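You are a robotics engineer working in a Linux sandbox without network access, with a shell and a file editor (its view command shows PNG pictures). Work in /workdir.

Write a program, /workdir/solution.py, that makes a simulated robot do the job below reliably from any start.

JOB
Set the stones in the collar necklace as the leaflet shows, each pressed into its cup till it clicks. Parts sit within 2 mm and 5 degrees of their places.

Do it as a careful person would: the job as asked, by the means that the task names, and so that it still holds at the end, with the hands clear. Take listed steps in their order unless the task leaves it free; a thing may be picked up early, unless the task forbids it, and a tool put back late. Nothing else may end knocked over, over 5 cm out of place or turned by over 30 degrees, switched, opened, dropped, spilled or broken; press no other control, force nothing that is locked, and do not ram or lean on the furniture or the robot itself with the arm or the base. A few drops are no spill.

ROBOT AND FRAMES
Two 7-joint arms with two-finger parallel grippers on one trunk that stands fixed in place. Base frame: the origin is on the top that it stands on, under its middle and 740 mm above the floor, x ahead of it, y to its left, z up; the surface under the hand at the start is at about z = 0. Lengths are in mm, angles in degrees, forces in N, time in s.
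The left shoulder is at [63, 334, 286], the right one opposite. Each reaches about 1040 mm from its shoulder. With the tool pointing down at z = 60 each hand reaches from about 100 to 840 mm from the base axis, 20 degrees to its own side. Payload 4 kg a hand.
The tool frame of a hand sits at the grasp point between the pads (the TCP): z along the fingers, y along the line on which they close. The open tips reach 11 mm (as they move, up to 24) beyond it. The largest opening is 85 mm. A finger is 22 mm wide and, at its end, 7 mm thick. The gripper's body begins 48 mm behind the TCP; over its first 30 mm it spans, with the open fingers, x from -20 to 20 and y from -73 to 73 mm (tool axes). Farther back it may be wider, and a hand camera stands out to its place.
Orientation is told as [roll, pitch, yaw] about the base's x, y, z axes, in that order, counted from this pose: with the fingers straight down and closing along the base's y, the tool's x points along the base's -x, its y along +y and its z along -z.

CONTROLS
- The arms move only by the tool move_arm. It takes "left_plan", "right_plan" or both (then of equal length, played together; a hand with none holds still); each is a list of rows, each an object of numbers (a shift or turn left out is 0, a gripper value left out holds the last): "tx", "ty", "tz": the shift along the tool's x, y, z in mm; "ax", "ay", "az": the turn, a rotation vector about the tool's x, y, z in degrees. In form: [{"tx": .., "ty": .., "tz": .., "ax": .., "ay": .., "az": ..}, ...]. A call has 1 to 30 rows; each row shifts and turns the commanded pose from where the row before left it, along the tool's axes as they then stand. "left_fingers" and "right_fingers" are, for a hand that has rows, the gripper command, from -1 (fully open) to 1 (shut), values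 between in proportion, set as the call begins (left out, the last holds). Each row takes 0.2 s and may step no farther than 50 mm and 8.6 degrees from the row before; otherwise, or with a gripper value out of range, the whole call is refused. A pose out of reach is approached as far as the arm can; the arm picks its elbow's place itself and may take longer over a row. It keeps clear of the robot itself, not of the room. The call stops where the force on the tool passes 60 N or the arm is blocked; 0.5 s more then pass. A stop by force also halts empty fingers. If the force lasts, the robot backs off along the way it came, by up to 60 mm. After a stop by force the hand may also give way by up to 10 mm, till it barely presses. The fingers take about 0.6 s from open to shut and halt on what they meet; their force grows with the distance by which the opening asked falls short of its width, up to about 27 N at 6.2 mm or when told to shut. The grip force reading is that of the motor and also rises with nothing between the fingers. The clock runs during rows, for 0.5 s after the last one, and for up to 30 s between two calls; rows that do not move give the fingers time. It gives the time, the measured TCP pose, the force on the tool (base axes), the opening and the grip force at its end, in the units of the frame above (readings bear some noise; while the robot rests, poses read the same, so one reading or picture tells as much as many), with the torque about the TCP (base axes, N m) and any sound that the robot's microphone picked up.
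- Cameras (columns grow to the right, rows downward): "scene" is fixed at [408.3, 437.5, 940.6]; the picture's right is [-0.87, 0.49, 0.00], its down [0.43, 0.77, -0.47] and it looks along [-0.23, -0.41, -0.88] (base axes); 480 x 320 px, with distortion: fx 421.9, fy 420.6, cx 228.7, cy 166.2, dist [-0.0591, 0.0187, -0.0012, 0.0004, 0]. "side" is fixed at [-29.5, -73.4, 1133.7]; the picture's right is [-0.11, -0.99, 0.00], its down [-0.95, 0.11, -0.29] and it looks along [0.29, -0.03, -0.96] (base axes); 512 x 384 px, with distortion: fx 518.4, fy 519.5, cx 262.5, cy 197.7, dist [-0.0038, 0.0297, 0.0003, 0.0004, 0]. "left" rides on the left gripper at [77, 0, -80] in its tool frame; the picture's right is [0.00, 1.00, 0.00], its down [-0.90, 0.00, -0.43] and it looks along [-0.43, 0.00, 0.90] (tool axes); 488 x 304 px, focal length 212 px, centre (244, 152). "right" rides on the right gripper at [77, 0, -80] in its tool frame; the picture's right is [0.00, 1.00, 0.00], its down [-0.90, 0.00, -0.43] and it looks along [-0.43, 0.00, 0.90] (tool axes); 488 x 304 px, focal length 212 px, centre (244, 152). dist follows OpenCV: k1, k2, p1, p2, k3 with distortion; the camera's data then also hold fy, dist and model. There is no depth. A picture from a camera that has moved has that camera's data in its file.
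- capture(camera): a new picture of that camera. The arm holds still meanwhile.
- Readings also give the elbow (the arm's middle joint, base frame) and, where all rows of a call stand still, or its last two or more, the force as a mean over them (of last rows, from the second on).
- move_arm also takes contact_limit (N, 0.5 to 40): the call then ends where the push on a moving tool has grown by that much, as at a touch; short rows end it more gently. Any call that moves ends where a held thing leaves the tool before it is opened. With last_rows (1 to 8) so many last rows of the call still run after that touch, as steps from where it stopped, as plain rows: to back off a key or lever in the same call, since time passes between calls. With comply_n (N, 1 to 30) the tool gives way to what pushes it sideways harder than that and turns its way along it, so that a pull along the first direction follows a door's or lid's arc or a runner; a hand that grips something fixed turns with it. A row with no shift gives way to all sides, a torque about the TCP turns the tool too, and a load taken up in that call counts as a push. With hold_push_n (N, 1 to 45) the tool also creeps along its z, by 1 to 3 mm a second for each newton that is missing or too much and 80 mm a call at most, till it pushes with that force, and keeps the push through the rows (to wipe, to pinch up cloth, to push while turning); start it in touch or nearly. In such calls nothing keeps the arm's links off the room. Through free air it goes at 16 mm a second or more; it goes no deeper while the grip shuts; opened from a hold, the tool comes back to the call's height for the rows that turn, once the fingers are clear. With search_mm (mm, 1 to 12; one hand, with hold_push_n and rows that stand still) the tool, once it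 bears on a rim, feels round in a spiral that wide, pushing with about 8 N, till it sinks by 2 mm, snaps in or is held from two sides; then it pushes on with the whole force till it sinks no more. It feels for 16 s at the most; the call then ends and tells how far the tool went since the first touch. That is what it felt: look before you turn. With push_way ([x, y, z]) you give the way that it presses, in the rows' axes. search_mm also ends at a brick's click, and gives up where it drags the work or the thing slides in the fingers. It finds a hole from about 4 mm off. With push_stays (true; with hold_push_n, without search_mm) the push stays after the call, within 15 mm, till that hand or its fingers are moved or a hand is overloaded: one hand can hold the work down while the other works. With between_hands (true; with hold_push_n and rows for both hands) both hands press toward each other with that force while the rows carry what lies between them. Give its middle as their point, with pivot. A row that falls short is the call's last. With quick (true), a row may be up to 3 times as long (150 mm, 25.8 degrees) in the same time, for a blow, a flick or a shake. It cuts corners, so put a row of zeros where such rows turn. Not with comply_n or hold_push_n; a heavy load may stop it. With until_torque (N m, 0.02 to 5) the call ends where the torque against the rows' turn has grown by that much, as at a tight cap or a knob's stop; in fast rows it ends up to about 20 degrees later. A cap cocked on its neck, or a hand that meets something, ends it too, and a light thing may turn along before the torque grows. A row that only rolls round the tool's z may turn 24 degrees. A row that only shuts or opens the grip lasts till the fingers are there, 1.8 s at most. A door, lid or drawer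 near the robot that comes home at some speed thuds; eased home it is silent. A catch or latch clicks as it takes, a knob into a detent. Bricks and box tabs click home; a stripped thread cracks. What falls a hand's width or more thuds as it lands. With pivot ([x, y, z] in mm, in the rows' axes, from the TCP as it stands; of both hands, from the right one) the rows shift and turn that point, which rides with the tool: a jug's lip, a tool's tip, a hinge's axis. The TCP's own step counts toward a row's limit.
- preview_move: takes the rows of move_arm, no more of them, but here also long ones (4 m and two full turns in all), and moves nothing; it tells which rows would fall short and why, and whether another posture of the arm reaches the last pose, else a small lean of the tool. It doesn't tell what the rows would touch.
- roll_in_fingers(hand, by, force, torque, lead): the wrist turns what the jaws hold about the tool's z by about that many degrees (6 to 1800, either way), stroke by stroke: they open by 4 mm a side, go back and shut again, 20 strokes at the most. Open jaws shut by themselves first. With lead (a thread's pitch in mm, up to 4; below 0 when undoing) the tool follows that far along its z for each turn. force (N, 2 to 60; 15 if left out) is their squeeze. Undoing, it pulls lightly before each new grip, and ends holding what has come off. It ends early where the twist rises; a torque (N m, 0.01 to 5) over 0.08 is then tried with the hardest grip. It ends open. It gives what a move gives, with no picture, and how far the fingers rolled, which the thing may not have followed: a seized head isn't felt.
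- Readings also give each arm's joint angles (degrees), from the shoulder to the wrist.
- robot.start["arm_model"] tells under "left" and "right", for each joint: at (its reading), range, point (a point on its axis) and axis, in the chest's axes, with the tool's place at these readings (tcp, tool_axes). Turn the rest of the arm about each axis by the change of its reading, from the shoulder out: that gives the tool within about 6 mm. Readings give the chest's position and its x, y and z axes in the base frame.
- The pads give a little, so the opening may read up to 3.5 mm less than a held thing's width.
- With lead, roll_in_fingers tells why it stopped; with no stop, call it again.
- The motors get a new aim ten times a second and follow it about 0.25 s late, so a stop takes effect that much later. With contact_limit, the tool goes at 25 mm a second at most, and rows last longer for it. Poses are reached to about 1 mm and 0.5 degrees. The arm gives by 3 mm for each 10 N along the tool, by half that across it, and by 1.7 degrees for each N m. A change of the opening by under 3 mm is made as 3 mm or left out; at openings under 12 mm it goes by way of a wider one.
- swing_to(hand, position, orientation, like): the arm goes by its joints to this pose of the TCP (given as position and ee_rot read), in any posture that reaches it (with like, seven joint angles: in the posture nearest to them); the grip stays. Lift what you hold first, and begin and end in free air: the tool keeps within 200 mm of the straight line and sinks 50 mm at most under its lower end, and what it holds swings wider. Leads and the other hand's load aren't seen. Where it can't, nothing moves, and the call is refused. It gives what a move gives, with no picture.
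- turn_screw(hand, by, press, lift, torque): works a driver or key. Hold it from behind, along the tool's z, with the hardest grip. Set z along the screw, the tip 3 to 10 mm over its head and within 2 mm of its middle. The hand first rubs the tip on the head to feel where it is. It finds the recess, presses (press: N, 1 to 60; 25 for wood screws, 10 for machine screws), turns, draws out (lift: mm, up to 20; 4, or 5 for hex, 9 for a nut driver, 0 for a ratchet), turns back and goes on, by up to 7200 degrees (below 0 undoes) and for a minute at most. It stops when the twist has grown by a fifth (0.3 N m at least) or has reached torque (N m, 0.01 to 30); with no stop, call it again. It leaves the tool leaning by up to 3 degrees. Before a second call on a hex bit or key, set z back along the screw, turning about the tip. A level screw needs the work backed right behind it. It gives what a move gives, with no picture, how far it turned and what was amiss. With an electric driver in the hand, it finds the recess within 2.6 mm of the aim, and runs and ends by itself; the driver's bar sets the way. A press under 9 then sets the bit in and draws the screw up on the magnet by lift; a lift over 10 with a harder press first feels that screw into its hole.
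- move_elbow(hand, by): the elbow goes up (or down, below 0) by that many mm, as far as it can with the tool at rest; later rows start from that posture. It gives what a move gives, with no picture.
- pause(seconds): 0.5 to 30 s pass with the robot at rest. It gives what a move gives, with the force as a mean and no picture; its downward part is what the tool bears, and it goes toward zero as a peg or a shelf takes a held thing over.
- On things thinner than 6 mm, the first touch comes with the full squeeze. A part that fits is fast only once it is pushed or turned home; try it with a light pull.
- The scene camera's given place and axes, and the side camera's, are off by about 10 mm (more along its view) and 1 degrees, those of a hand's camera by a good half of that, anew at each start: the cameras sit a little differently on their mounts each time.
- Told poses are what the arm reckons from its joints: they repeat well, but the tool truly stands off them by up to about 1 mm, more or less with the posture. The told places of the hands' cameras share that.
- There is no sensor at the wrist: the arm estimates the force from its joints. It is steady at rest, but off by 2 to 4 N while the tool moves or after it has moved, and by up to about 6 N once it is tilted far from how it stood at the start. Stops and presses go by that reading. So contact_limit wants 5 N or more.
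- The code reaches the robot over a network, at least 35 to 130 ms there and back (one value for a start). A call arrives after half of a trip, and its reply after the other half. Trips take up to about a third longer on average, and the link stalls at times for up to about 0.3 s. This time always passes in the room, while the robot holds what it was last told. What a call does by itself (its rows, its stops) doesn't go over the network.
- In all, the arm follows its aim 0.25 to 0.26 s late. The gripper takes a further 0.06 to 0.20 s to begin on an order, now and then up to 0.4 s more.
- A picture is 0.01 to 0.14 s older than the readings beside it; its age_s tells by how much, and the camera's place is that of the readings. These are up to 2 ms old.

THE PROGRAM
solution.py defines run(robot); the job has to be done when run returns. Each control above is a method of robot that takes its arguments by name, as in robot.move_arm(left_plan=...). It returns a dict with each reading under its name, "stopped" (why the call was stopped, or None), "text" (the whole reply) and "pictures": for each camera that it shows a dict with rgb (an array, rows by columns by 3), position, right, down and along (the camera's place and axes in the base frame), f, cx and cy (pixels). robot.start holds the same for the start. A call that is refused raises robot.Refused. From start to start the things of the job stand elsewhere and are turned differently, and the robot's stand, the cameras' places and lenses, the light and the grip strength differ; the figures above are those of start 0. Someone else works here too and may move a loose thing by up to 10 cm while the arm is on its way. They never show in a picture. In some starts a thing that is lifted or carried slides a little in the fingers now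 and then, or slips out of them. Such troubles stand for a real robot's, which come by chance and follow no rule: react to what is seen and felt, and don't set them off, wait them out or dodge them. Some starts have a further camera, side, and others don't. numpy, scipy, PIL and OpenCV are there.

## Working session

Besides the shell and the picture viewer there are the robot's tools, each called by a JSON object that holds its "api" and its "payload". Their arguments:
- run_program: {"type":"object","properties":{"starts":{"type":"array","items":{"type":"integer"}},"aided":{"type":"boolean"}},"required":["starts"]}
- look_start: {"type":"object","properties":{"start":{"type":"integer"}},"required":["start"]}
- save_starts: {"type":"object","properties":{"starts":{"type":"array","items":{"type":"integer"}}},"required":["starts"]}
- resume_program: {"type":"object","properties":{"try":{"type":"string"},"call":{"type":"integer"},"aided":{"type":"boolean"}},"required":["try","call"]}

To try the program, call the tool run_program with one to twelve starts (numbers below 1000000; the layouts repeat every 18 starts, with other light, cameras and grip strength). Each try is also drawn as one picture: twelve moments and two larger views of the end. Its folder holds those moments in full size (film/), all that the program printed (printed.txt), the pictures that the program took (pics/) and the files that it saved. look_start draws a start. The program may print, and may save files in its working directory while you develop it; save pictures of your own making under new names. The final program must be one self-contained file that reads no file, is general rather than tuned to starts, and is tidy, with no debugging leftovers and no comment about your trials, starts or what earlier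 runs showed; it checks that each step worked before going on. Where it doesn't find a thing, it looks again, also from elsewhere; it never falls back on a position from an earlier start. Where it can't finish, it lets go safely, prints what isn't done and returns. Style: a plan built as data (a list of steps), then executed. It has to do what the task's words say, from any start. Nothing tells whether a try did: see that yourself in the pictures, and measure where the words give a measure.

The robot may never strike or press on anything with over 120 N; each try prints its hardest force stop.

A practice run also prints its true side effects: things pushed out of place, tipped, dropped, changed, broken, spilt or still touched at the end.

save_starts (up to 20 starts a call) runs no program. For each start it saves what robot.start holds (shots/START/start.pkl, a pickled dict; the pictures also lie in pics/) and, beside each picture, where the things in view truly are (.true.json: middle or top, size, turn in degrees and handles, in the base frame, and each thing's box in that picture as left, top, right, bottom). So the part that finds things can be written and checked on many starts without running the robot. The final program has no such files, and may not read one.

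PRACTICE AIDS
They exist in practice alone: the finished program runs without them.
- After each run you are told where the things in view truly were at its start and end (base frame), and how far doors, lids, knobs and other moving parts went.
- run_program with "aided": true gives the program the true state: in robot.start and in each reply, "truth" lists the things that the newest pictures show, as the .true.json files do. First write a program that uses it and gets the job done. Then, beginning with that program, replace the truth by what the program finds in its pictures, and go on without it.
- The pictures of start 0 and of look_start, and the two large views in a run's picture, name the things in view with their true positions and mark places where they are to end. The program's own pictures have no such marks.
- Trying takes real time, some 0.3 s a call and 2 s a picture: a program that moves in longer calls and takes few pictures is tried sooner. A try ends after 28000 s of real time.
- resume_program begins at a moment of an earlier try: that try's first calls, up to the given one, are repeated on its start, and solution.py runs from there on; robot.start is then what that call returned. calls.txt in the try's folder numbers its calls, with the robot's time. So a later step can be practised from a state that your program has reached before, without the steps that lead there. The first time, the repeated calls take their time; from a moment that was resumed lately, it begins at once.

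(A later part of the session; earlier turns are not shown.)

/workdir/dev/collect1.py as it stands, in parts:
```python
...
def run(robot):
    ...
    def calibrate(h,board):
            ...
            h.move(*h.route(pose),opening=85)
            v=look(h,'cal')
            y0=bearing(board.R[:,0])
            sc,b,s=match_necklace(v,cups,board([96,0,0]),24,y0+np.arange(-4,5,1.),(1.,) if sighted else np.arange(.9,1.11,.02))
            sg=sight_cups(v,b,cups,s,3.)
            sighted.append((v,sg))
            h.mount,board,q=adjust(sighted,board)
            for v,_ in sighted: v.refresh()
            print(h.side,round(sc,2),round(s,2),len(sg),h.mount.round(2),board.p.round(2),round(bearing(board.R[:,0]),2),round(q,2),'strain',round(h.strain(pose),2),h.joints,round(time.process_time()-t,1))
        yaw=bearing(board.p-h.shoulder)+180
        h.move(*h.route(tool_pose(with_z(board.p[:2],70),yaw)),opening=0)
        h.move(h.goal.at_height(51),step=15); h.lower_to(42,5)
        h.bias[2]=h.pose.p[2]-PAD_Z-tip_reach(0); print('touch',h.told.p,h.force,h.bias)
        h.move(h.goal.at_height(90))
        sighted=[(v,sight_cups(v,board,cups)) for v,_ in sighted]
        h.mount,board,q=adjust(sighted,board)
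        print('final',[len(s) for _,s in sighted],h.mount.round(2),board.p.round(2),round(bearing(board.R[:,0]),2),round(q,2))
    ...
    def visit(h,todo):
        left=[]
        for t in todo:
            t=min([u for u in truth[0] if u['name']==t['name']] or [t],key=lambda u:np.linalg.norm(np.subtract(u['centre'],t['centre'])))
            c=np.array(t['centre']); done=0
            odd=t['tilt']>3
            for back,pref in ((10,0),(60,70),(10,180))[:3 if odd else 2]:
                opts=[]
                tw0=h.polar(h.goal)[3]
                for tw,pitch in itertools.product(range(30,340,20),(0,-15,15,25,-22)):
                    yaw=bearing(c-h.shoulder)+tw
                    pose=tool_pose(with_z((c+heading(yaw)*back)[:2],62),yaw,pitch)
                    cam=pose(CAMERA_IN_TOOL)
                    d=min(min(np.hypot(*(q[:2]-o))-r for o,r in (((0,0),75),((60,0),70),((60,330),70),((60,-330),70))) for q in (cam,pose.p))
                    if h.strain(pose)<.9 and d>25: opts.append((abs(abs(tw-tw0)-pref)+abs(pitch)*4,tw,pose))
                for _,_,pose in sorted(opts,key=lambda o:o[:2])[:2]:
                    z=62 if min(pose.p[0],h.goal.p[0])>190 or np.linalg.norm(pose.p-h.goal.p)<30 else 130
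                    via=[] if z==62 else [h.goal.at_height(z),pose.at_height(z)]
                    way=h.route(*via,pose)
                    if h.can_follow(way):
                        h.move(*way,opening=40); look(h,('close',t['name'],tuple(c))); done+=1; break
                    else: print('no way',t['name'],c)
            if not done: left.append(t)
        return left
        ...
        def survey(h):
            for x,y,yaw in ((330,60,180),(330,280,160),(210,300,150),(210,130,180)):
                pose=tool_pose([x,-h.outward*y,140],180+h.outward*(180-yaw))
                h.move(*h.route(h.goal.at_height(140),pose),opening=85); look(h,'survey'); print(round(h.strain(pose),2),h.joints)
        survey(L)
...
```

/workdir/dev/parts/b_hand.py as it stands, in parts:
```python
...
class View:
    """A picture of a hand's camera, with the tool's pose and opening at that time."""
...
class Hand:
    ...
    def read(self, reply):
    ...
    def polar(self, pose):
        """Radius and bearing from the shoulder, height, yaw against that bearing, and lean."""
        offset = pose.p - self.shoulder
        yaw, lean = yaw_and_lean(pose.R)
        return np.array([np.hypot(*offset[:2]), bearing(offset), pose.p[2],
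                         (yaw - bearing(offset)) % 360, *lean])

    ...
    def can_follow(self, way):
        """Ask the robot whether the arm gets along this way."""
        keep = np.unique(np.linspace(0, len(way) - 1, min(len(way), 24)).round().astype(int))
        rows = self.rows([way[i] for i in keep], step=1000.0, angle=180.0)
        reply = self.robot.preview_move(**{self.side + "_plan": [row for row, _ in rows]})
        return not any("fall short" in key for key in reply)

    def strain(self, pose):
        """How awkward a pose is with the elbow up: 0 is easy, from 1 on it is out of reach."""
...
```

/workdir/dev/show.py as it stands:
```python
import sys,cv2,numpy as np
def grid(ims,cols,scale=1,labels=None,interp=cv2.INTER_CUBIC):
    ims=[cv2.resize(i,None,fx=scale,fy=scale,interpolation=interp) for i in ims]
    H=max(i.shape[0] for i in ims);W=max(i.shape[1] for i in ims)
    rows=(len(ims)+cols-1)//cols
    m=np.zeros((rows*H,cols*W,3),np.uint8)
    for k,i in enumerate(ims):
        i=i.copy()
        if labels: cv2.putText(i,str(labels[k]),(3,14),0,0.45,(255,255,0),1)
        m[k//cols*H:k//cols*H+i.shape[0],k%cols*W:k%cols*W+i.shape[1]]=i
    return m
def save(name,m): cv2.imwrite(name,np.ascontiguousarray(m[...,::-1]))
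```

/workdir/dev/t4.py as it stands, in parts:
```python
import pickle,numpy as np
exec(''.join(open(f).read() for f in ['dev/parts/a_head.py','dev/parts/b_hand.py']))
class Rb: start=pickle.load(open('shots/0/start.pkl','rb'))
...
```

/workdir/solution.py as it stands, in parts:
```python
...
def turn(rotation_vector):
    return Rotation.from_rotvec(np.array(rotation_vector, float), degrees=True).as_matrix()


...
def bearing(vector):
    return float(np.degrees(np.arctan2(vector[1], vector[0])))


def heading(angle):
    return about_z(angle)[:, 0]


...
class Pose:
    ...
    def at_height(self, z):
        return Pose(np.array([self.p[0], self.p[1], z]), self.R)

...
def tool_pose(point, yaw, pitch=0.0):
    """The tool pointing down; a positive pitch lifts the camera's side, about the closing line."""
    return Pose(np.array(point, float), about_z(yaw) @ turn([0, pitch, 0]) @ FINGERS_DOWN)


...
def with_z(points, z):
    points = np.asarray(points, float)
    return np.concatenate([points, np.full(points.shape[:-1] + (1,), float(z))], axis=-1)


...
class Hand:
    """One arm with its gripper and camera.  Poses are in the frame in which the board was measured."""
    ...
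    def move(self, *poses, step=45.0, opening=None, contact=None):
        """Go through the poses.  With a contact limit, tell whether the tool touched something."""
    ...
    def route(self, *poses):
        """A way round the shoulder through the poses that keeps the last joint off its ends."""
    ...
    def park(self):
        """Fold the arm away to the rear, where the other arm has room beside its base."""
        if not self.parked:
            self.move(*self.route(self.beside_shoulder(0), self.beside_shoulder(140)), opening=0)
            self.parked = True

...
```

{"api": "run_program", "payload": {"starts": [1], "aided": true}}

```text
start 1: the program ran to its end; ended at 175 s after 141 calls; force stops 0; side effects: none; picture: runs/009_start1/film.png
truly, at the start (base frame, mm): pearl stone middle [142.0, 237.0, 6.0], turned 88.0 degrees; round stone middle [135.0, -259.0, 6.0], turned -120.0 degrees; pearl stone middle [238.0, 157.0, 16.0], turned 21.0 degrees; round stone middle [211.0, -272.0, 16.0], turned -52.0 degrees; pearl stone middle [214.0, 112.0, 16.0], turned -90.0 degrees; round stone middle [233.0, -429.0, 16.0], turned -31.0 degrees; pearl stone middle [207.0, 49.0, 16.0], turned -22.0 degrees; oval stone middle [226.0, 254.0, 6.0], turned 57.0 degrees; square stone middle [283.0, 273.0, 6.0], turned 130.0 degrees; oval stone middle [287.0, -377.0, 16.0], turned -124.0 degrees; oval stone middle [287.0, -429.0, 16.0], turned -131.0 degrees; square stone middle [168.0, 46.0, 6.0], turned 107.0 degrees; oval stone middle [233.0, -377.0, 16.0], turned -145.0 degrees; hexagon stone middle [133.0, 127.0, 6.0], turned 62.0 degrees; teardrop stone middle [288.0, -273.0, 16.0], turned -88.0 degrees; necklace leaflet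 middle [601.0, -122.0, 133.0], turned -89.0 degrees
truly, at the end (base frame, mm): pearl stone middle [142.0, 237.0, 6.0], turned 88.0 degrees; round stone middle [135.0, -259.0, 6.0], turned -120.0 degrees; pearl stone middle [238.0, 157.0, 16.0], turned 21.0 degrees; round stone middle [211.0, -272.0, 16.0], turned -52.0 degrees; pearl stone middle [214.0, 112.0, 16.0], turned -90.0 degrees; round stone middle [233.0, -429.0, 16.0], turned -31.0 degrees; pearl stone middle [207.0, 49.0, 16.0], turned -22.0 degrees; oval stone middle [226.0, 254.0, 6.0], turned 57.0 degrees; square stone middle [283.0, 273.0, 6.0], turned 130.0 degrees; oval stone middle [287.0, -377.0, 16.0], turned -124.0 degrees; oval stone middle [287.0, -429.0, 16.0], turned -131.0 degrees; square stone middle [168.0, 46.0, 6.0], turned 107.0 degrees; oval stone middle [233.0, -377.0, 16.0], turned -145.0 degrees; hexagon stone middle [133.0, 127.0, 6.0], turned 62.0 degrees; teardrop stone middle [288.0, -273.0, 16.0], turned -88.0 degrees; collar necklace middle [344.0, -118.0, 25.0], turned -90.0 degrees
[-74.6, -4.6, 62.3, 110.1, 4.3, 72.1, -94.6]
match 0.793770432472229 [ 402. -115.    0.] 180.0 0.46984411299999995
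left 0.6 1.06 4 [ 1.000e-02 -2.030e+00  1.439e+01  1.800e-01  3.000e-01  1.400e-01] [ 401.33 -116.98    0.  ] 179.53 0.12 strain 0.0 [84.0, 41.0, 35.3, 88.7, -26.3, 58.9, -80.7] 0.7
left 0.6 1.0 13 [ 0.94 -1.75 14.86  0.1   0.55  0.23] [ 401.91 -118.74    0.  ] 179.55 0.23 strain 0.0 [70.6, 35.6, 14.0, 93.0, -10.2, 52.6, -11.8] 0.8
left 0.72 1.0 15 [ 0.93 -1.21 14.95  0.31  0.57  0.22] [ 401.99 -118.69    0.  ] 179.59 0.3 strain 0.0 [56.4, 36.5, -4.4, 90.8, 3.2, 53.0, 49.3] 0.8
left 0.77 1.0 15 [ 1.   -1.12 14.84  0.34  0.53  0.17] [ 402.06 -118.6     0.  ] 179.62 0.29 strain 0.05 [45.1, 41.5, -23.9, 85.0, 18.6, 57.5, 107.4] 0.9
touch [ 402.  -118.5   45.9] [0.5 0.  1.3] [ 0.          0.         -0.23402859]
final [13, 13, 15, 15] [ 1.09 -1.31 14.99  0.3   0.5   0.16] [ 402.06 -118.61    0.  ] 179.61 0.37
0.0 [71.9, 33.6, 25.5, 96.1, -17.0, 54.0, -40.1]
0.16 [74.3, 59.4, 27.1, 42.7, -23.5, 81.7, -76.0]
0.0 [87.7, 56.4, 30.9, 50.8, -26.0, 78.1, -93.8]
0.0 [88.3, 34.6, 25.6, 94.3, -17.4, 54.8, -56.6]
no way round stone [ 135. -259.    6.]
no way round stone [ 135. -259.    6.]
no way round stone [ 211. -272.   16.]
[-42.9, -23.4, 76.6, 109.2, 23.0, 77.4, -118.1]
right 0.81 1.02 15 [ 0.   -0.62  3.69  0.38 -0.18 -0.09] [ 395.89 -108.46    0.  ] -179.79 0.24 strain 0.08 [28.8, 21.2, -18.4, 121.7, 10.8, 38.7, -134.0] 0.2
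right 0.86 1.0 15 [-3.710e+00 -1.087e+01 -9.800e-01  2.500e-01 -1.600e-01 -1.000e-02] [ 401.43 -118.64    0.  ] -179.88 0.3 strain 0.0 [14.6, 22.5, -38.5, 124.8, 22.1, 39.4, -76.0] 0.4
right 0.7 1.0 13 [ -3.81 -10.72  -1.01   0.27  -0.16  -0.14] [ 401.5  -118.32    0.  ] -179.75 0.35 strain 0.0 [-5.6, 29.0, -59.6, 126.0, 36.9, 44.3, -18.3] 0.5
right 0.73 1.0 15 [ -3.85 -10.56  -1.05   0.31  -0.14  -0.11] [ 401.49 -118.38    0.  ] -179.79 0.36 strain 0.0 [-13.4, 45.5, -78.5, 122.1, 53.8, 60.5, 46.3] 0.6
touch [ 403.2 -120.2   45.9] [0.1 1.4 2.6] [ 0.          0.         -0.23402859]
final [15, 15, 13, 15] [ -3.82 -10.67  -0.85   0.31  -0.15  -0.12] [ 401.49 -118.39    0.  ] -179.79 0.38
0.0 [31.6, 38.2, -37.4, 94.2, 26.7, 56.9, -78.4]
0.15 [57.6, 60.7, -27.5, 41.8, 24.1, 81.3, -95.8]
0.0 [66.9, 57.0, -26.5, 50.0, 22.8, 76.9, -117.6]
0.0 [49.0, 38.6, -36.5, 92.7, 26.1, 57.3, -93.6]
left over [] []
```

```bash
cd /workdir; python - <<'E'
s=open('dev/parts/b_hand.py').read()
s=s.replace("""        return not any("fall short" in key for key in reply)""","""        self.why = [text for key, text in reply.items() if "fall short" in key]
        return not self.why""")
open('dev/parts/b_hand.py','w').write(s)
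s=open('dev/collect1.py').read()
s=s.replace("print('no way',t['name'],c)","print('no way',t['name'],c,h.polar(pose).round(0),h.why)")
s=s.replace("print(round(h.strain(pose),2),h.joints)","pass")
s=s.replace("            print(h.side,round(sc","            0 and print(h.side,round(sc")
open('dev/collect1.py','w').write(s)
E
cat dev/parts/[abc]_*.py dev/collect1.py > solution.py
```

```text
(no output)
```

{"api": "run_program", "payload": {"starts": [20,22,6,31,15], "aided": true}}

```text
start 20: the program ran to its end; ended at 165 s after 138 calls; force stops 0; side effects: none; picture: runs/010_start20/film.png
truly, at the start (base frame, mm): pearl stone middle [225.0, 227.0, 16.0], turned 72.0 degrees; round stone middle [218.0, -300.0, 16.0], turned 168.0 degrees; pearl stone middle [178.0, 277.0, 6.0], turned 28.0 degrees; round stone middle [106.0, -249.0, 6.0], turned 176.0 degrees; pearl stone middle [180.0, 244.0, 6.0], turned -81.0 degrees; round stone middle [233.0, -429.0, 16.0], turned -31.0 degrees; pearl stone middle [136.0, 35.0, 6.0], turned 51.0 degrees; oval stone middle [306.0, 275.0, 6.0], turned 143.0 degrees; square stone middle [179.0, 122.0, 6.0], turned 42.0 degrees; oval stone middle [287.0, -377.0, 16.0], turned -124.0 degrees; oval stone middle [287.0, -429.0, 16.0], turned -131.0 degrees; square stone middle [156.0, 106.0, 6.0], turned 81.0 degrees; oval stone middle [233.0, -377.0, 16.0], turned -145.0 degrees; hexagon stone middle [274.0, 210.0, 16.0], turned -117.0 degrees; teardrop stone middle [288.0, -273.0, 16.0], turned -88.0 degrees; necklace leaflet middle [619.0, -113.0, 133.0], turned -92.0 degrees
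truly, at the end (base frame, mm): pearl stone middle [225.0, 227.0, 16.0], turned 72.0 degrees; round stone middle [218.0, -300.0, 16.0], turned 168.0 degrees; pearl stone middle [178.0, 277.0, 6.0], turned 28.0 degrees; round stone middle [106.0, -249.0, 6.0], turned 176.0 degrees; pearl stone middle [180.0, 244.0, 6.0], turned -81.0 degrees; round stone middle [233.0, -429.0, 16.0], turned -31.0 degrees; pearl stone middle [136.0, 35.0, 6.0], turned 51.0 degrees; oval stone middle [306.0, 275.0, 6.0], turned 143.0 degrees; square stone middle [179.0, 122.0, 6.0], turned 42.0 degrees; oval stone middle [287.0, -377.0, 16.0], turned -124.0 degrees; oval stone middle [287.0, -429.0, 16.0], turned -131.0 degrees; square stone middle [156.0, 106.0, 6.0], turned 81.0 degrees; oval stone middle [233.0, -377.0, 16.0], turned -145.0 degrees; hexagon stone middle [274.0, 210.0, 16.0], turned -117.0 degrees; teardrop stone middle [317.0, -355.0, 16.0], turned -59.0 degrees; collar necklace middle [344.0, -118.0, 25.0], turned -90.0 degrees
[-57.4, -9.7, 74.4, 110.1, 9.4, 72.7, -101.2]
match 0.8281257152557373 [ 404. -113.    0.] 180.0 0.49327835
touch [ 401.8 -117.5   45.8] [ 0.6 -2.3  2.3] [ 0.          0.         -0.33402859]
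final [14, 13, 14, 15] [ 3.24  4.65  0.26  0.58  0.51 -0.05] [ 402.3  -117.54    0.  ] -179.5 0.47
no way round stone [ 106. -249.    6.] [572. -86.  62. 211.  -0. -22.   0.] ["row 8, 9 (row 8: the arm would meet the robot's body; short by 16.0 mm and 6.0 degrees; no clear posture reaches the last pose from here)"]
no way round stone [ 106. -249.    6.] [584. -85.  62.  69.   0.   0.   0.] ['row 15, 16, 17, 18, 19, 20, 21, 22, 23, 24 (row 15: the arm would meet the other arm; short by 8.0 mm and 10.0 degrees; no clear posture reaches the last pose from here)']
[-44.7, -20.0, 75.1, 110.3, 20.1, 76.1, -116.0]
touch [ 401.8 -119.1   45.5] [ 0.   0.1 -0.4] [ 0.          0.         -0.63402859]
final [14, 15, 13, 15] [-0.34 -1.57  0.84 -0.47 -0.52 -0.35] [ 401.14 -117.57    0.  ] -179.83 0.34
no way pearl stone [180. 244.   6.] [590.  84.  62.  84.   0.   0.   0.] ["row 9, 10, 11, 12, 13, 14, 15 (row 9: the arm would meet the robot's body; short by 5.0 mm and 7.0 degrees; no clear posture reaches the last pose from here; it does with the tool turned by [15.0, -3.0, 0.0] degrees about the base axes)"]
left over [] []

start 22: the program ran to its end; ended at 161 s after 134 calls; force stops 0; side effects: none; picture: runs/010_start22/film.png
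truly, at the start (base frame, mm): pearl stone middle [226.0, 17.0, 16.0], turned -129.0 degrees; round stone middle [94.0, -232.0, 6.0], turned 128.0 degrees; pearl stone middle [190.0, 89.0, 7.0], turned 95.0 degrees; round stone middle [136.0, -268.0, 6.0], turned -137.0 degrees; pearl stone middle [144.0, 31.0, 6.0], turned 85.0 degrees; round stone middle [233.0, -429.0, 16.0], turned -31.0 degrees; pearl stone middle [248.0, 274.0, 6.0], turned 81.0 degrees; oval stone middle [158.0, -7.0, 6.0], turned 8.0 degrees; square stone middle [337.0, 231.0, 16.0], turned 139.0 degrees; oval stone middle [287.0, -377.0, 16.0], turned -124.0 degrees; oval stone middle [287.0, -429.0, 16.0], turned -131.0 degrees; square stone middle [228.0, 203.0, 16.0], turned 106.0 degrees; oval stone middle [233.0, -377.0, 16.0], turned -145.0 degrees; hexagon stone middle [337.0, 144.0, 16.0], turned 23.0 degrees; teardrop stone middle [288.0, -273.0, 16.0], turned -88.0 degrees; necklace leaflet middle [616.0, -119.0, 133.0], turned -86.0 degrees
truly, at the end (base frame, mm): pearl stone middle [226.0, 17.0, 16.0], turned -129.0 degrees; round stone middle [94.0, -232.0, 6.0], turned 128.0 degrees; pearl stone middle [190.0, 89.0, 7.0], turned 95.0 degrees; round stone middle [136.0, -268.0, 6.0], turned -137.0 degrees; pearl stone middle [144.0, 31.0, 6.0], turned 85.0 degrees; round stone middle [233.0, -429.0, 16.0], turned -31.0 degrees; pearl stone middle [248.0, 274.0, 6.0], turned 81.0 degrees; oval stone middle [158.0, -7.0, 6.0], turned 8.0 degrees; square stone middle [337.0, 231.0, 16.0], turned 139.0 degrees; oval stone middle [287.0, -377.0, 16.0], turned -124.0 degrees; oval stone middle [287.0, -429.0, 16.0], turned -131.0 degrees; square stone middle [228.0, 203.0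, 16.0], turned 106.0 degrees; oval stone middle [233.0, -377.0, 16.0], turned -145.0 degrees; hexagon stone middle [337.0, 144.0, 16.0], turned 23.0 degrees; teardrop stone middle [288.0, -273.0, 16.0], turned -88.0 degrees; collar necklace middle [344.0, -118.0, 25.0], turned -90.0 degrees
2859]
final [14, 13, 15, 15] [ 1.98  1.26 -0.8   0.05  0.22 -0.13] [ 402.63 -116.32    0.  ] -179.44 0.43
no way round stone [  94. -232.    6.] [560. -88.  62. 251.   0.   0.   0.] ["row 6 (row 6: the arm would meet the robot's body; short by 34.0 mm and 3.0 degrees; no clear posture reaches the last pose from here; it does with the tool turned by [-29.0, 9.0, 0.0] degrees about the base axes)"]
no way round stone [  94. -232.    6.] [563. -88.  62. 271.   0.   0.   0.] ["row 6 (row 6: the arm would meet the robot's body; short by 33.0 mm and 1.0 degrees; no clear posture reaches the last pose from here)"]
no way round stone [  94. -232.    6.] [527. -92.  62. 235.   0.   0.   0.] ["row 6 (row 6: the arm would meet the robot's body; short by 6.0 mm and 1.0 degrees; another posture of the arm reaches the last pose)"]
no way round stone [  94. -232.    6.] [566. -93.  62. 276.   0.   0.   0.] ["row 6, 7 (row 6: the arm would meet the robot's body; short by 33.0 mm and 1.0 degrees; no clear posture reaches the last pose from here)"]
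no way round stone [ 136. -268.    6.] [597. -84.  62. 231.   0.   0.   0.] ["row 6 (row 6: the arm would meet the robot's body; short by 33.0 mm and 7.0 degrees; no clear posture reaches the last pose from here)"]
no way round stone [ 136. -268.    6.] [594. -83.  62. 210.   0.   0.   0.] ["row 8, 9 (row 8: the arm would meet the robot's body; short by 12.0 mm and 4.0 degrees; no clear posture reaches the last pose from here)"]
no way round stone [ 136. -268.    6.] [552. -86.  62. 213.   0.   0.   0.] ['row 9 (row 9: the arm would meet the other arm; short by 12.0 mm and 4.0 degrees; no clear posture reaches the last pose from here; it does with the tool turned by [-12.0, -9.0, 0.0] degrees about the base axes)']
no way round stone [ 136. -268.    6.] [566. -87.  62. 235.   0.   0.   0.] ["row 5, 6 (row 5: the arm would meet the robot's body; short by 4.0 mm and 1.0 degrees; no clear posture reaches the last pose from here)"]
[12.2, 1.6, 156.5, 109.5, -0.5, 72.0, -85.2]
touch [ 404.9 -118.7   45.8] [ 0.   0.4 -1.3] [ 0.          0.         -0.33402859]
final [13, 15, 13, 15] [4.35 6.58 3.46 0.29 0.36 0.23] [ 402.55 -118.22    0.  ] -179.48 0.42
left over [{'name': 'round stone', 'centre': [94.0, -232.0, 6.0], 'size': [18.0, 18.0, 12.0], 'yaw': 128.0, 'tilt': 0, 'foot_top_z': [0.0, 12.0]}, {'name': 'round stone', 'centre': [136.0, -268.0, 6.0], 'size': [18.0, 18.0, 12.0], 'yaw': -137.0, 'tilt': 0, 'foot_top_z': [0.0, 12.0]}] []

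start 6: the program ran to its end; ended at 159 s after 135 calls; force stops 0; side effects: none; picture: runs/010_start6/film.png
truly, at the start (base frame, mm): pearl stone middle [221.0, 181.0, 16.0], turned -176.0 degrees; round stone middle [153.0, -303.0, 6.0], turned -63.0 degrees; pearl stone middle [139.0, 107.0, 6.0], turned 87.0 degrees; round stone middle [127.0, -255.0, 6.0], turned -45.0 degrees; pearl stone middle [298.0, 258.0, 6.0], turned -146.0 degrees; round stone middle [233.0, -429.0, 16.0], turned -31.0 degrees; pearl stone middle [170.0, 156.0, 6.0], turned -35.0 degrees; oval stone middle [157.0, 21.0, 6.0], turned 165.0 degrees; square stone middle [136.0, 258.0, 6.0], turned -152.0 degrees; oval stone middle [287.0, -377.0, 16.0], turned -124.0 degrees; oval stone middle [287.0, -429.0, 16.0], turned -131.0 degrees; square stone middle [149.0, 70.0, 6.0], turned -50.0 degrees; oval stone middle [233.0, -377.0, 16.0], turned -145.0 degrees; hexagon stone middle [196.0, 226.0, 11.0], turned 86.0 degrees; teardrop stone middle [288.0, -273.0, 16.0], turned -88.0 degrees; polishing cloth middle [368.0, -625.0, 18.0], its own corners [[276.0, -570.0, 11.0], [274.0, -638.0, 8.0], [445.0, -659.0, 1.0], [460.0, -559.0, 2.0]], 27% lying open
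truly, at the end (base frame, mm): pearl stone middle [221.0, 181.0, 16.0], turned -176.0 degrees; round stone middle [153.0, -303.0, 6.0], turned -63.0 degrees; pearl stone middle [139.0, 107.0, 6.0], turned 87.0 degrees; round stone middle [127.0, -255.0, 6.0], turned -45.0 degrees; pearl stone middle [298.0, 258.0, 6.0], turned -146.0 degrees; round stone middle [233.0, -429.0, 16.0], turned -31.0 degrees; pearl stone middle [170.0, 156.0, 6.0], turned -35.0 degrees; oval stone middle [157.0, 21.0, 6.0], turned 165.0 degrees; square stone middle [136.0, 258.0, 6.0], turned -152.0 degrees; oval stone middle [287.0, -377.0, 16.0], turned -124.0 degrees; oval stone middle [287.0, -429.0, 16.0], turned -131.0 degrees; square stone middle [149.0, 70.0, 6.0], turned -50.0 degrees; oval stone middle [233.0, -377.0, 16.0], turned -145.0 degrees; hexagon stone middle [196.0, 226.0, 11.0], turned 86.0 degrees; teardrop stone middle [288.0, -273.0, 16.0], turned -88.0 degrees; collar necklace middle [344.0, -118.0, 25.0], turned -90.0 degrees
0, 13.0, 0.0] degrees about the base axes)"]
no way round stone [ 153. -303.    6.] [630. -81.  62. 170.   0.   0.   0.] ["row 7 (row 7: the arm would meet the robot's body; short by 22.0 mm and 5.0 degrees; no clear posture reaches the last pose from here; it does with the tool turned by [-10.0, 11.0, 0.0] degrees about the base axes)"]
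no way round stone [ 233. -429.   16.] [727. -80.  62. 212.  -0.  15.  -0.] ['row 8, 9 (row 8: the arm would meet the other arm; short by 5.0 mm and 5.0 degrees; no clear posture reaches the last pose from here; it does with the tool turned by [-15.0, 0.0, -3.0] degrees about the base axes)']
no way round stone [ 233. -429.   16.] [741. -81.  62. 234.  -0.  15.   0.] ['row 13, 14, 15 (row 13: the arm would meet the other arm; short by 5.0 mm and 7.0 degrees; no clear posture reaches the last pose from here; it does with the tool turned by [-26.0, 13.0, -8.0] degrees about the base axes)']
[-48.3, -16.3, 75.8, 110.5, 16.5, 74.2, -111.0]
touch [ 401.7 -116.7   45.5] [-0.4  0.4  0.7] [ 0.          0.         -0.63402859]
final [14, 15, 13, 15] [-3.60e-01  2.09e+00 -1.42e+01 -9.20e-01  1.00e-02 -4.00e-02] [ 401.22 -116.52    0.  ] -179.7 0.38
no way square stone [136. 258.   6.] [599.  82.  62. 311.   0.   0.   0.] ['row 11, 12 (row 11: the arm would meet the other arm; short by 20.0 mm and 7.0 degrees; no clear posture reaches the last pose from here; it does with the tool turned by [3.0, 15.0, 0.0] degrees about the base axes)']
no way square stone [136. 258.   6.] [602.  82.  62. 330.   0.   0.   0.] ["row 14, 15, 16, 17 (row 14: the arm would meet the robot's body; short by 7.0 mm and 3.0 degrees; no clear posture reaches the last pose from here; it does with the tool turned by [9.0, 12.0, 0.0] degrees about the base axes)"]
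no way square stone [136. 258.   6.] [534.  84.  62. 169.   0.   0.   0.] ['row 11 (row 11: the arm would meet the other arm; short by 16.0 mm and 5.0 degrees; another posture of the arm reaches the last pose)']
no way square stone [136. 258.   6.] [633.  78.  62. 314.   0.   0.   0.] ['row 12 (row 12: the arm would meet the other arm; short by 12.0 mm and 5.0 degrees; another posture of the arm reaches the last pose)']
left over [{'name': 'round stone', 'centre': [127.0, -255.0, 6.0], 'size': [18.0, 18.0, 12.0], 'yaw': -45.0, 'tilt': 0, 'foot_top_z': [0.0, 12.0]}] [{'name': 'square stone', 'centre': [136.0, 258.0, 6.0], 'size': [18.0, 18.0, 12.0], 'yaw': -152.0, 'tilt': 0, 'foot_top_z': [0.0, 12.0]}]

start 31: the program ran to its end; ended at 153 s after 139 calls; force stops 0; side effects: none; picture: runs/010_start31/film.png
truly, at the start (base frame, mm): pearl stone middle [253.0, 260.0, 6.0], turned 5.0 degrees; round stone middle [179.0, -322.0, 6.0], turned -140.0 degrees; pearl stone middle [280.0, 132.0, 16.0], turned 52.0 degrees; round stone middle [147.0, -291.0, 6.0], turned -22.0 degrees; pearl stone middle [194.0, 64.0, 6.0], turned -176.0 degrees; round stone middle [233.0, -429.0, 16.0], turned -31.0 degrees; pearl stone middle [157.0, 121.0, 6.0], turned -129.0 degrees; oval stone middle [164.0, 252.0, 6.0], turned -124.0 degrees; square stone middle [212.0, 102.0, 16.0], turned 164.0 degrees; oval stone middle [287.0, -377.0, 16.0], turned -124.0 degrees; oval stone middle [287.0, -429.0, 16.0], turned -131.0 degrees; square stone middle [323.0, 285.0, 6.0], turned 108.0 degrees; oval stone middle [233.0, -377.0, 16.0], turned -145.0 degrees; hexagon stone middle [211.0, 251.0, 6.0], turned -84.0 degrees; teardrop stone middle [288.0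, -273.0, 16.0], turned -88.0 degrees; polishing cloth middle [368.0, -625.0, 18.0], its own corners [[276.0, -570.0, 11.0], [274.0, -638.0, 8.0], [445.0, -659.0, 1.0], [460.0, -559.0, 2.0]], 27% lying open
truly, at the end (base frame, mm): pearl stone middle [253.0, 260.0, 6.0], turned 5.0 degrees; round stone middle [179.0, -322.0, 6.0], turned -140.0 degrees; pearl stone middle [280.0, 132.0, 16.0], turned 52.0 degrees; round stone middle [147.0, -291.0, 6.0], turned -22.0 degrees; pearl stone middle [194.0, 64.0, 6.0], turned -176.0 degrees; round stone middle [233.0, -429.0, 16.0], turned -31.0 degrees; pearl stone middle [157.0, 121.0, 6.0], turned -129.0 degrees; oval stone middle [164.0, 252.0, 6.0], turned -124.0 degrees; square stone middle [212.0, 102.0, 16.0], turned 164.0 degrees; oval stone middle [287.0, -377.0, 16.0], turned -124.0 degrees; oval stone middle [287.0, -429.0, 16.0], turned -131.0 degrees; square stone middle [323.0, 285.0, 6.0], turned 108.0 degrees; oval stone middle [233.0, -377.0, 16.0], turned -145.0 degrees; hexagon stone middle [211.0, 251.0, 6.0], turned -84.0 degrees; teardrop stone middle [288.0, -273.0, 16.0], turned -88.0 degrees
-48.4, -16.8, 75.6, 110.2, 16.9, 74.7, -111.0]
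match 0.824320912361145 [ 408. -119.    0.] 180.0 0.48752334900000005
touch [ 402.  -118.9   44.8] [-2.   0.5  3.6] [ 0.          0.         -1.33402859]
final [13, 13, 15, 15] [-1.33  3.18  0.88 -0.47 -0.12  0.01] [ 402.25 -119.13    0.  ] 179.02 0.43
no way round stone [ 147. -291.    6.] [617. -82.  62. 190.   0.   0.   0.] ["row 6 (row 6: the arm would meet the robot's body; short by 29.0 mm and 3.0 degrees; no clear posture reaches the last pose from here; it does with the tool turned by [-27.0, 14.0, 0.0] degrees about the base axes)"]
no way round stone [ 147. -291.    6.] [617. -82.  62. 190.  -0. -15.  -0.] ["row 6 (row 6: the arm would meet the robot's body; short by 30.0 mm and 5.0 degrees; no clear posture reaches the last pose from here; it does with the tool turned by [-26.0, 13.0, 6.0] degrees about the base axes)"]
no way round stone [ 147. -291.    6.] [576. -85.  62. 213.   0.   0.   0.] ['row 6 (row 6: the arm would meet the other arm; short by 36.0 mm and 2.0 degrees; no clear posture reaches the last pose from here; it does with the tool turned by [-15.0, 2.0, 0.0] degrees about the base axes)']
no way round stone [ 179. -322.    6.] [654. -79.  62. 150.   0.   0.   0.] ['row 5, 6 (row 5: the arm would meet the other arm; short by 15.0 mm and 6.0 degrees; another posture of the arm reaches the last pose)']
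no way round stone [ 179. -322.    6.] [653. -80.  62. 170.   0.   0.   0.] ['row 6, 9, 10 (row 6: the arm would meet the other arm; short by 7.0 mm and 5.0 degrees; no clear posture reaches the last pose from here; it does with the tool turned by [-15.0, 0.0, 0.0] degrees about the base axes)']
no way round stone [ 179. -322.    6.] [656. -80.  62. 231.   0.   0.   0.] ["row 17, 18, 19, 20, 21, 22, 23, 24 (row 17: the arm would meet the robot's body; short by 2.0 mm and 5.0 degrees; another posture of the arm reaches the last pose)"]
no way round stone [ 179. -322.    6.] [654. -80.  62. 210.   0.   0.   0.] ["row 19, 20, 21, 22, 23, 24 (row 19: the arm would meet the robot's body; short by 7.0 mm and 15.0 degrees; no clear posture reaches the last pose from here; it does with the tool turned by [-10.0, 11.0, 0.0] degrees about the base axes)"]
[8.8, 1.9, 153.4, 109.7, -0.8, 72.0, -84.7]
touch [ 400.2 -117.2   45.6] [0.4 0.7 0.7] [ 0.          0.         -0.53402859]
final [14, 15, 13, 15] [ -3.1    1.1  -13.49   0.14  -0.47  -0.11] [ 402.07 -119.19    0.  ] 179.97 0.46
left over [] []

start 15: the program ran to its end; ended at 171 s after 142 calls; force stops 0; side effects: none; picture: runs/010_start15/film.png
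truly, at the start (base frame, mm): pearl stone middle [130.0, 92.0, 6.0], turned 78.0 degrees; round stone middle [107.0, -241.0, 6.0], turned -33.0 degrees; pearl stone middle [122.0, 139.0, 6.0], turned 177.0 degrees; round stone middle [13.0, -241.0, 6.0], turned -164.0 degrees; pearl stone middle [191.0, 264.0, 7.0], turned 177.0 degrees; round stone middle [183.0, -429.0, 16.0], turned -31.0 degrees; pearl stone middle [120.0, 192.0, 6.0], turned -98.0 degrees; oval stone middle [157.0, 196.0, 16.0], turned -124.0 degrees; square stone middle [280.0, 111.0, 16.0], turned 5.0 degrees; oval stone middle [237.0, -377.0, 16.0], turned -124.0 degrees; oval stone middle [237.0, -429.0, 16.0], turned -131.0 degrees; square stone middle [230.0, 184.0, 16.0], turned 163.0 degrees; oval stone middle [183.0, -377.0, 16.0], turned -145.0 degrees; hexagon stone middle [269.0, 228.0, 16.0], turned 164.0 degrees; teardrop stone middle [238.0, -273.0, 16.0], turned -88.0 degrees; polishing cloth middle [318.0, -625.0, 18.0], its own corners [[226.0, -570.0, 11.0], [224.0, -638.0, 8.0], [395.0, -659.0, 1.0], [410.0, -559.0, 2.0]], 27% lying open
truly, at the end (base frame, mm): pearl stone middle [130.0, 92.0, 6.0], turned 78.0 degrees; round stone middle [107.0, -241.0, 6.0], turned -33.0 degrees; pearl stone middle [122.0, 139.0, 6.0], turned 177.0 degrees; round stone middle [13.0, -241.0, 6.0], turned -164.0 degrees; pearl stone middle [191.0, 264.0, 7.0], turned 177.0 degrees; round stone middle [183.0, -429.0, 16.0], turned -31.0 degrees; pearl stone middle [120.0, 192.0, 6.0], turned -98.0 degrees; oval stone middle [157.0, 196.0, 16.0], turned -124.0 degrees; square stone middle [280.0, 111.0, 16.0], turned 5.0 degrees; oval stone middle [237.0, -377.0, 16.0], turned -124.0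 degrees; oval stone middle [237.0, -429.0, 16.0], turned -131.0 degrees; square stone middle [230.0, 184.0, 16.0], turned 163.0 degrees; oval stone middle [234.0, -332.0, 16.0], turned -139.0 degrees; hexagon stone middle [269.0, 228.0, 16.0], turned 164.0 degrees; teardrop stone middle [238.0, -273.0, 16.0], turned -88.0 degrees; collar necklace middle [294.0, -118.0, 25.0], turned -90.0 degrees
s; no clear posture reaches the last pose from here; it does with the tool turned by [-9.0, -12.0, 0.0] degrees about the base axes)"]
no way round stone [  13. -241.    6.] [566. -94.  62. 129.   0.   0.   0.] ['row 6, 7, 8, 9, 10, 11, 12, 13, 14 (row 6: the arm would meet the other arm; short by 9.0 mm and 7.0 degrees; no clear posture reaches the last pose from here; it does with the tool turned by [-12.0, -9.0, 0.0] degrees about the base axes)']
no way round stone [  13. -241.    6.] [569. -94.  62. 109.   0.   0.   0.] ['row 6, 7, 8, 9, 10, 11, 12, 13, 14, 15, 16, 17 (row 6: the arm would meet the other arm; short by 3.0 mm and 3.0 degrees; no clear posture reaches the last pose from here; it does with the tool turned by [-14.0, -4.0, 0.0] degrees about the base axes)']
no way round stone [  13. -241.    6.] [536. -90.  62. 125.   0.   0.   0.] ['row 8, 9, 10, 11, 12, 13, 14 (row 8: the arm would meet the other arm; short by 4.0 mm and 7.0 degrees; another posture of the arm reaches the last pose)']
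no way round stone [  13. -241.    6.] [555. -89.  62. 104.   0.   0.   0.] ['row 7, 8, 9, 10, 11, 12, 13, 14, 15, 16, 17 (row 7: the arm would meet the other arm; short by 2.0 mm and 4.0 degrees; no clear posture reaches the last pose from here; it does with the tool turned by [-14.0, -4.0, 0.0] degrees about the base axes)']
[-44.2, -21.1, 75.1, 110.2, 20.8, 76.3, 63.2]
touch [ 350.4 -119.9   45.8] [ 0.7 -0.1  1.9] [ 0.          0.         -0.33402859]
final [13, 15, 13, 15] [-2.17  0.69  6.29  0.34  0.17 -0.1 ] [ 351.12 -118.72    0.  ] 179.92 0.38
no way pearl stone [120. 192.   6.] [549.  89.  62.  64.   0.   0.   0.] ['row 11, 12, 13 (row 11: the arm would meet the other arm; short by 5.0 mm and 6.0 degrees; another posture of the arm reaches the last pose)']
no way pearl stone [191. 264.   7.] [615.  77.  62. 311.   0.   0.  -0.] ['row 3, 4, 5, 6, 7, 8, 9, 10, 11, 12, 13, 14, 15, 16, 17, 18, 19, 20, 21, 22, 23, 24 (row 3: the arm would meet the other arm; short by 3.0 mm and 7.0 degrees; another posture of the arm reaches the last pose)']
no way pearl stone [191. 264.   7.] [612.  77.  62. 291.   0.   0.   0.] ['row 10, 11, 12, 13, 14, 15, 16, 17, 18, 19, 20, 21, 22, 23, 24 (row 10: the arm would meet the other arm; short by 2.0 mm and 5.0 degrees; another posture of the arm reaches the last pose)']
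left over [{'name': 'round stone', 'centre': [13.0, -241.0, 6.0], 'size': [18.0, 18.0, 12.0], 'yaw': -164.0, 'tilt': 0, 'foot_top_z': [0.0, 12.0]}] []
```

```bash
cd /workdir; cat > dev/probe1.py <<'E'

import pickle, time, re
def run(robot):
    hands={s:Hand(robot,s) for s in ('left','right')}
    L,R=hands['left'],hands['right']
    R.park(); print(R.joints)
    res=[]
    def probe(h,centre,az,pose_of,tag):
        d=heading(az); rs=np.arange(230,50,-12.)
        poses=[pose_of(with_z((centre+d*r)[:2],30)) for r in rs]
        way=h.route(poses[0].at_height(150),poses[0])
        keep=np.unique(np.linspace(0,len(way)-1,12).round().astype(int))
        way=[way[i] for i in keep]
        rows=h.rows(way+poses[1:],step=1000,angle=180)
        rep=robot.preview_move(left_plan=[r for r,_ in rows])
        why=[t for k,t in rep.items() if 'fall short' in k]
        if not why: return (50,'ok')
        m=re.search(r'\(row (\d+): (.*?); short by ([\d.]+) mm and ([\d.]+)',why[0])
        n=int(m.group(1))-len(way)
        return (int(rs[n]) if n>=0 else 999, m.group(2)[-10:], float(m.group(3)),float(m.group(4)))
    L.move(*L.route(tool_pose([300,-200,150],110)),opening=30)
    t=time.time()
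    base=np.array([60,-330,0.])
    for az in (0,40,80,115):
        for lean in (0,15,30):
            out=[]
            for rel in (0,90,180,270):   # camera toward base: yaw=az ; away: az+180
                yaw=az+rel
                def pose_of(p): return Pose(p,turn(heading(az+90)*lean)@tool_pose(p,yaw).R)
                tw=(yaw-bearing(base+heading(az)*150-L.shoulder))%360
                out.append((int(tw),probe(L,base,az,pose_of,0)))
            print(az,lean,out)
    print(time.time()-t)
    for az in (-60,-30,0,20):
        out=[]
        for rel in (0,90,180,270):
            out.append(probe(L,np.zeros(3),az,lambda p:tool_pose(p,az+rel),0))
        print('pole',az,out)
E
cat dev/parts/[abc]_*.py dev/probe1.py > solution.py
```

```text
(no output)
```

{"api": "run_program", "payload": {"starts": [15], "aided": true}}

```text
start 15: the program ran to its end; ended at 19 s after 67 calls; force stops 0; side effects: none; picture: runs/011_start15/film.png
truly, at the start (base frame, mm): pearl stone middle [130.0, 92.0, 6.0], turned 78.0 degrees; round stone middle [107.0, -241.0, 6.0], turned -33.0 degrees; pearl stone middle [122.0, 139.0, 6.0], turned 177.0 degrees; round stone middle [13.0, -241.0, 6.0], turned -164.0 degrees; pearl stone middle [191.0, 264.0, 7.0], turned 177.0 degrees; round stone middle [183.0, -429.0, 16.0], turned -31.0 degrees; pearl stone middle [120.0, 192.0, 6.0], turned -98.0 degrees; oval stone middle [157.0, 196.0, 16.0], turned -124.0 degrees; square stone middle [280.0, 111.0, 16.0], turned 5.0 degrees; oval stone middle [237.0, -377.0, 16.0], turned -124.0 degrees; oval stone middle [237.0, -429.0, 16.0], turned -131.0 degrees; square stone middle [230.0, 184.0, 16.0], turned 163.0 degrees; oval stone middle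 [183.0, -377.0, 16.0], turned -145.0 degrees; hexagon stone middle [269.0, 228.0, 16.0], turned 164.0 degrees; teardrop stone middle [238.0, -273.0, 16.0], turned -88.0 degrees; polishing cloth middle [318.0, -625.0, 18.0], its own corners [[226.0, -570.0, 11.0], [224.0, -638.0, 8.0], [395.0, -659.0, 1.0], [410.0, -559.0, 2.0]], 27% lying open
truly, at the end (base frame, mm): pearl stone middle [130.0, 92.0, 6.0], turned 78.0 degrees; round stone middle [107.0, -241.0, 6.0], turned -33.0 degrees; pearl stone middle [122.0, 139.0, 6.0], turned 177.0 degrees; round stone middle [13.0, -241.0, 6.0], turned -164.0 degrees; pearl stone middle [191.0, 264.0, 7.0], turned 177.0 degrees; round stone middle [183.0, -429.0, 16.0], turned -31.0 degrees; pearl stone middle [120.0, 192.0, 6.0], turned -98.0 degrees; oval stone middle [157.0, 196.0, 16.0], turned -124.0 degrees; square stone middle [280.0, 111.0, 16.0], turned 5.0 degrees; oval stone middle [237.0, -377.0, 16.0], turned -124.0 degrees; oval stone middle [237.0, -429.0, 16.0], turned -131.0 degrees; square stone middle [230.0, 184.0, 16.0], turned 163.0 degrees; oval stone middle [183.0, -377.0, 16.0], turned -145.0 degrees; hexagon stone middle [269.0, 228.0, 16.0], turned 164.0 degrees; teardrop stone middle [238.0, -273.0, 16.0], turned -88.0 degrees; collar necklace middle [294.0, -118.0, 25.0], turned -90.0 degrees
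[-73.6, -4.9, 63.4, 110.2, 4.4, 71.9, -94.6]
0 0 [(77, (146, "bot's body", 11.0, 0.0)), (167, (122, "bot's body", 3.0, 0.0)), (257, (110, ' other arm', 5.0, 0.0)), (347, (122, "bot's body", 3.0, 0.0))]
0 15 [(77, (999, ' shoulder)', 6.0, 4.0)), (167, (999, ' shoulder)', 9.0, 2.0)), (257, (999, ' shoulder)', 7.0, 3.0)), (347, (999, ' shoulder)', 14.0, 14.0))]
0 30 [(77, (999, ' shoulder)', 14.0, 11.0)), (167, (999, ' shoulder)', 26.0, 7.0)), (257, (999, ' shoulder)', 12.0, 7.0)), (347, (999, ' shoulder)', 7.0, 7.0))]
40 0 [(118, (146, "bot's body", 7.0, 0.0)), (208, (110, "bot's body", 12.0, 0.0)), (298, (98, ' other arm', 12.0, 0.0)), (28, (110, ' other arm', 12.0, 0.0))]
40 15 [(118, (110, "bot's body", 13.0, 0.0)), (208, (98, "bot's body", 4.0, 0.0)), (298, (74, "bot's body", 12.0, 0.0)), (28, (98, "bot's body", 4.0, 0.0))]
40 30 [(118, (86, "bot's body", 4.0, 0.0)), (208, (74, "bot's body", 12.0, 0.0)), (298, (62, "bot's body", 4.0, 0.0)), (28, (74, "bot's body", 13.0, 0.0))]
80 0 [(167, (146, "bot's body", 5.0, 0.0)), (257, (110, "bot's body", 9.0, 0.0)), (347, (98, "bot's body", 9.0, 0.0)), (77, (110, "bot's body", 9.0, 0.0))]
80 15 [(167, (110, "bot's body", 9.0, 0.0)), (257, (86, "bot's body", 12.0, 0.0)), (347, (74, "bot's body", 9.0, 0.0)), (77, (86, "bot's body", 12.0, 0.0))]
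80 30 [(167, (74, "bot's body", 12.0, 0.0)), (257, (74, "bot's body", 9.0, 0.0)), (347, (50, 'ok')), (77, (74, "bot's body", 11.0, 0.0))]
115 0 [(211, (134, "bot's body", 13.0, 0.0)), (301, (110, "bot's body", 8.0, 0.0)), (31, (98, "bot's body", 6.0, 0.0)), (121, (999, ' other arm', 22.0, 5.0))]
115 15 [(211, (999, "bot's body", 20.0, 1.0)), (301, (999, "bot's body", 25.0, 7.0)), (31, (999, ' other arm', 45.0, 23.0)), (121, (999, ' other arm', 30.0, 7.0))]
115 30 [(211, (999, "bot's body", 10.0, 1.0)), (301, (999, "bot's body", 26.0, 8.0)), (31, (999, ' other arm', 29.0, 14.0)), (121, (999, ' other arm', 23.0, 6.0))]
66.65295672416687
pole -60 [(98, "bot's body", 14.0, 0.0), (999, ' other arm', 10.0, 5.0), (62, "bot's body", 9.0, 0.0), (86, "bot's body", 10.0, 0.0)]
pole -30 [(98, "bot's body", 11.0, 0.0), (86, "bot's body", 11.0, 0.0), (62, "bot's body", 9.0, 0.0), (86, "bot's body", 11.0, 0.0)]
pole 0 [(98, "bot's body", 9.0, 0.0), (86, "bot's body", 10.0, 0.0), (62, "bot's body", 7.0, 0.0), (86, "bot's body", 10.0, 0.0)]
pole 20 [(98, "bot's body", 10.0, 0.0), (86, "bot's body", 10.0, 0.0), (62, "bot's body", 7.0, 0.0), (86, "bot's body", 10.0, 0.0)]
```

```bash
cd /workdir; cat > dev/data.py <<'E'
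import pickle,glob,sys,numpy as np,cv2
sys.path.insert(0,'/workdir/dev')
from show import *
for f in sorted(glob.glob('/workdir/dev/parts/[a-z]_*.py')): exec(compile(open(f).read(),f,'exec'))
class FakeHand:
    def __init__(s,mount,bias): s.mount,s.bias=mount,bias
def load(run):
    d=pickle.load(open(f'/workdir/runs/{run}/log.pkl','rb')); out=[]
    for e in d['log']:
        if e['side'] not in d['hands']: continue
        m,b,bp,bR=d['hands'][e['side']]
        h=FakeHand(m,b); h.told=Pose(*e['told']); h.opening=e['opening']
        v=View(h,e['pic']); v.tag=e['tag']; v.truth=e['truth']; v.board=Pose(bp,bR); v.run=run; v.side=e['side']; out.append(v)
    return out
RUNS=['009_start1','010_start20','010_start22','010_start6','010_start31','010_start15']
E
cat > dev/v1.py <<'E'
from data import *
ims=[]
for r in ['009_start1','010_start15']:
    for v in load(r):
        if v.tag=='survey' and len(ims)<12:
            im=v.rgb.copy()
            c,_=cv2.findContours((v.free<.5).astype('u1'),cv2.RETR_LIST,cv2.CHAIN_APPROX_NONE); cv2.drawContours(im,c,-1,(0,255,0),1)
            ims.append(im)
save('a.png',grid(ims,3,1))
E
cd dev; python v1.py
```

```text
(no output)
```

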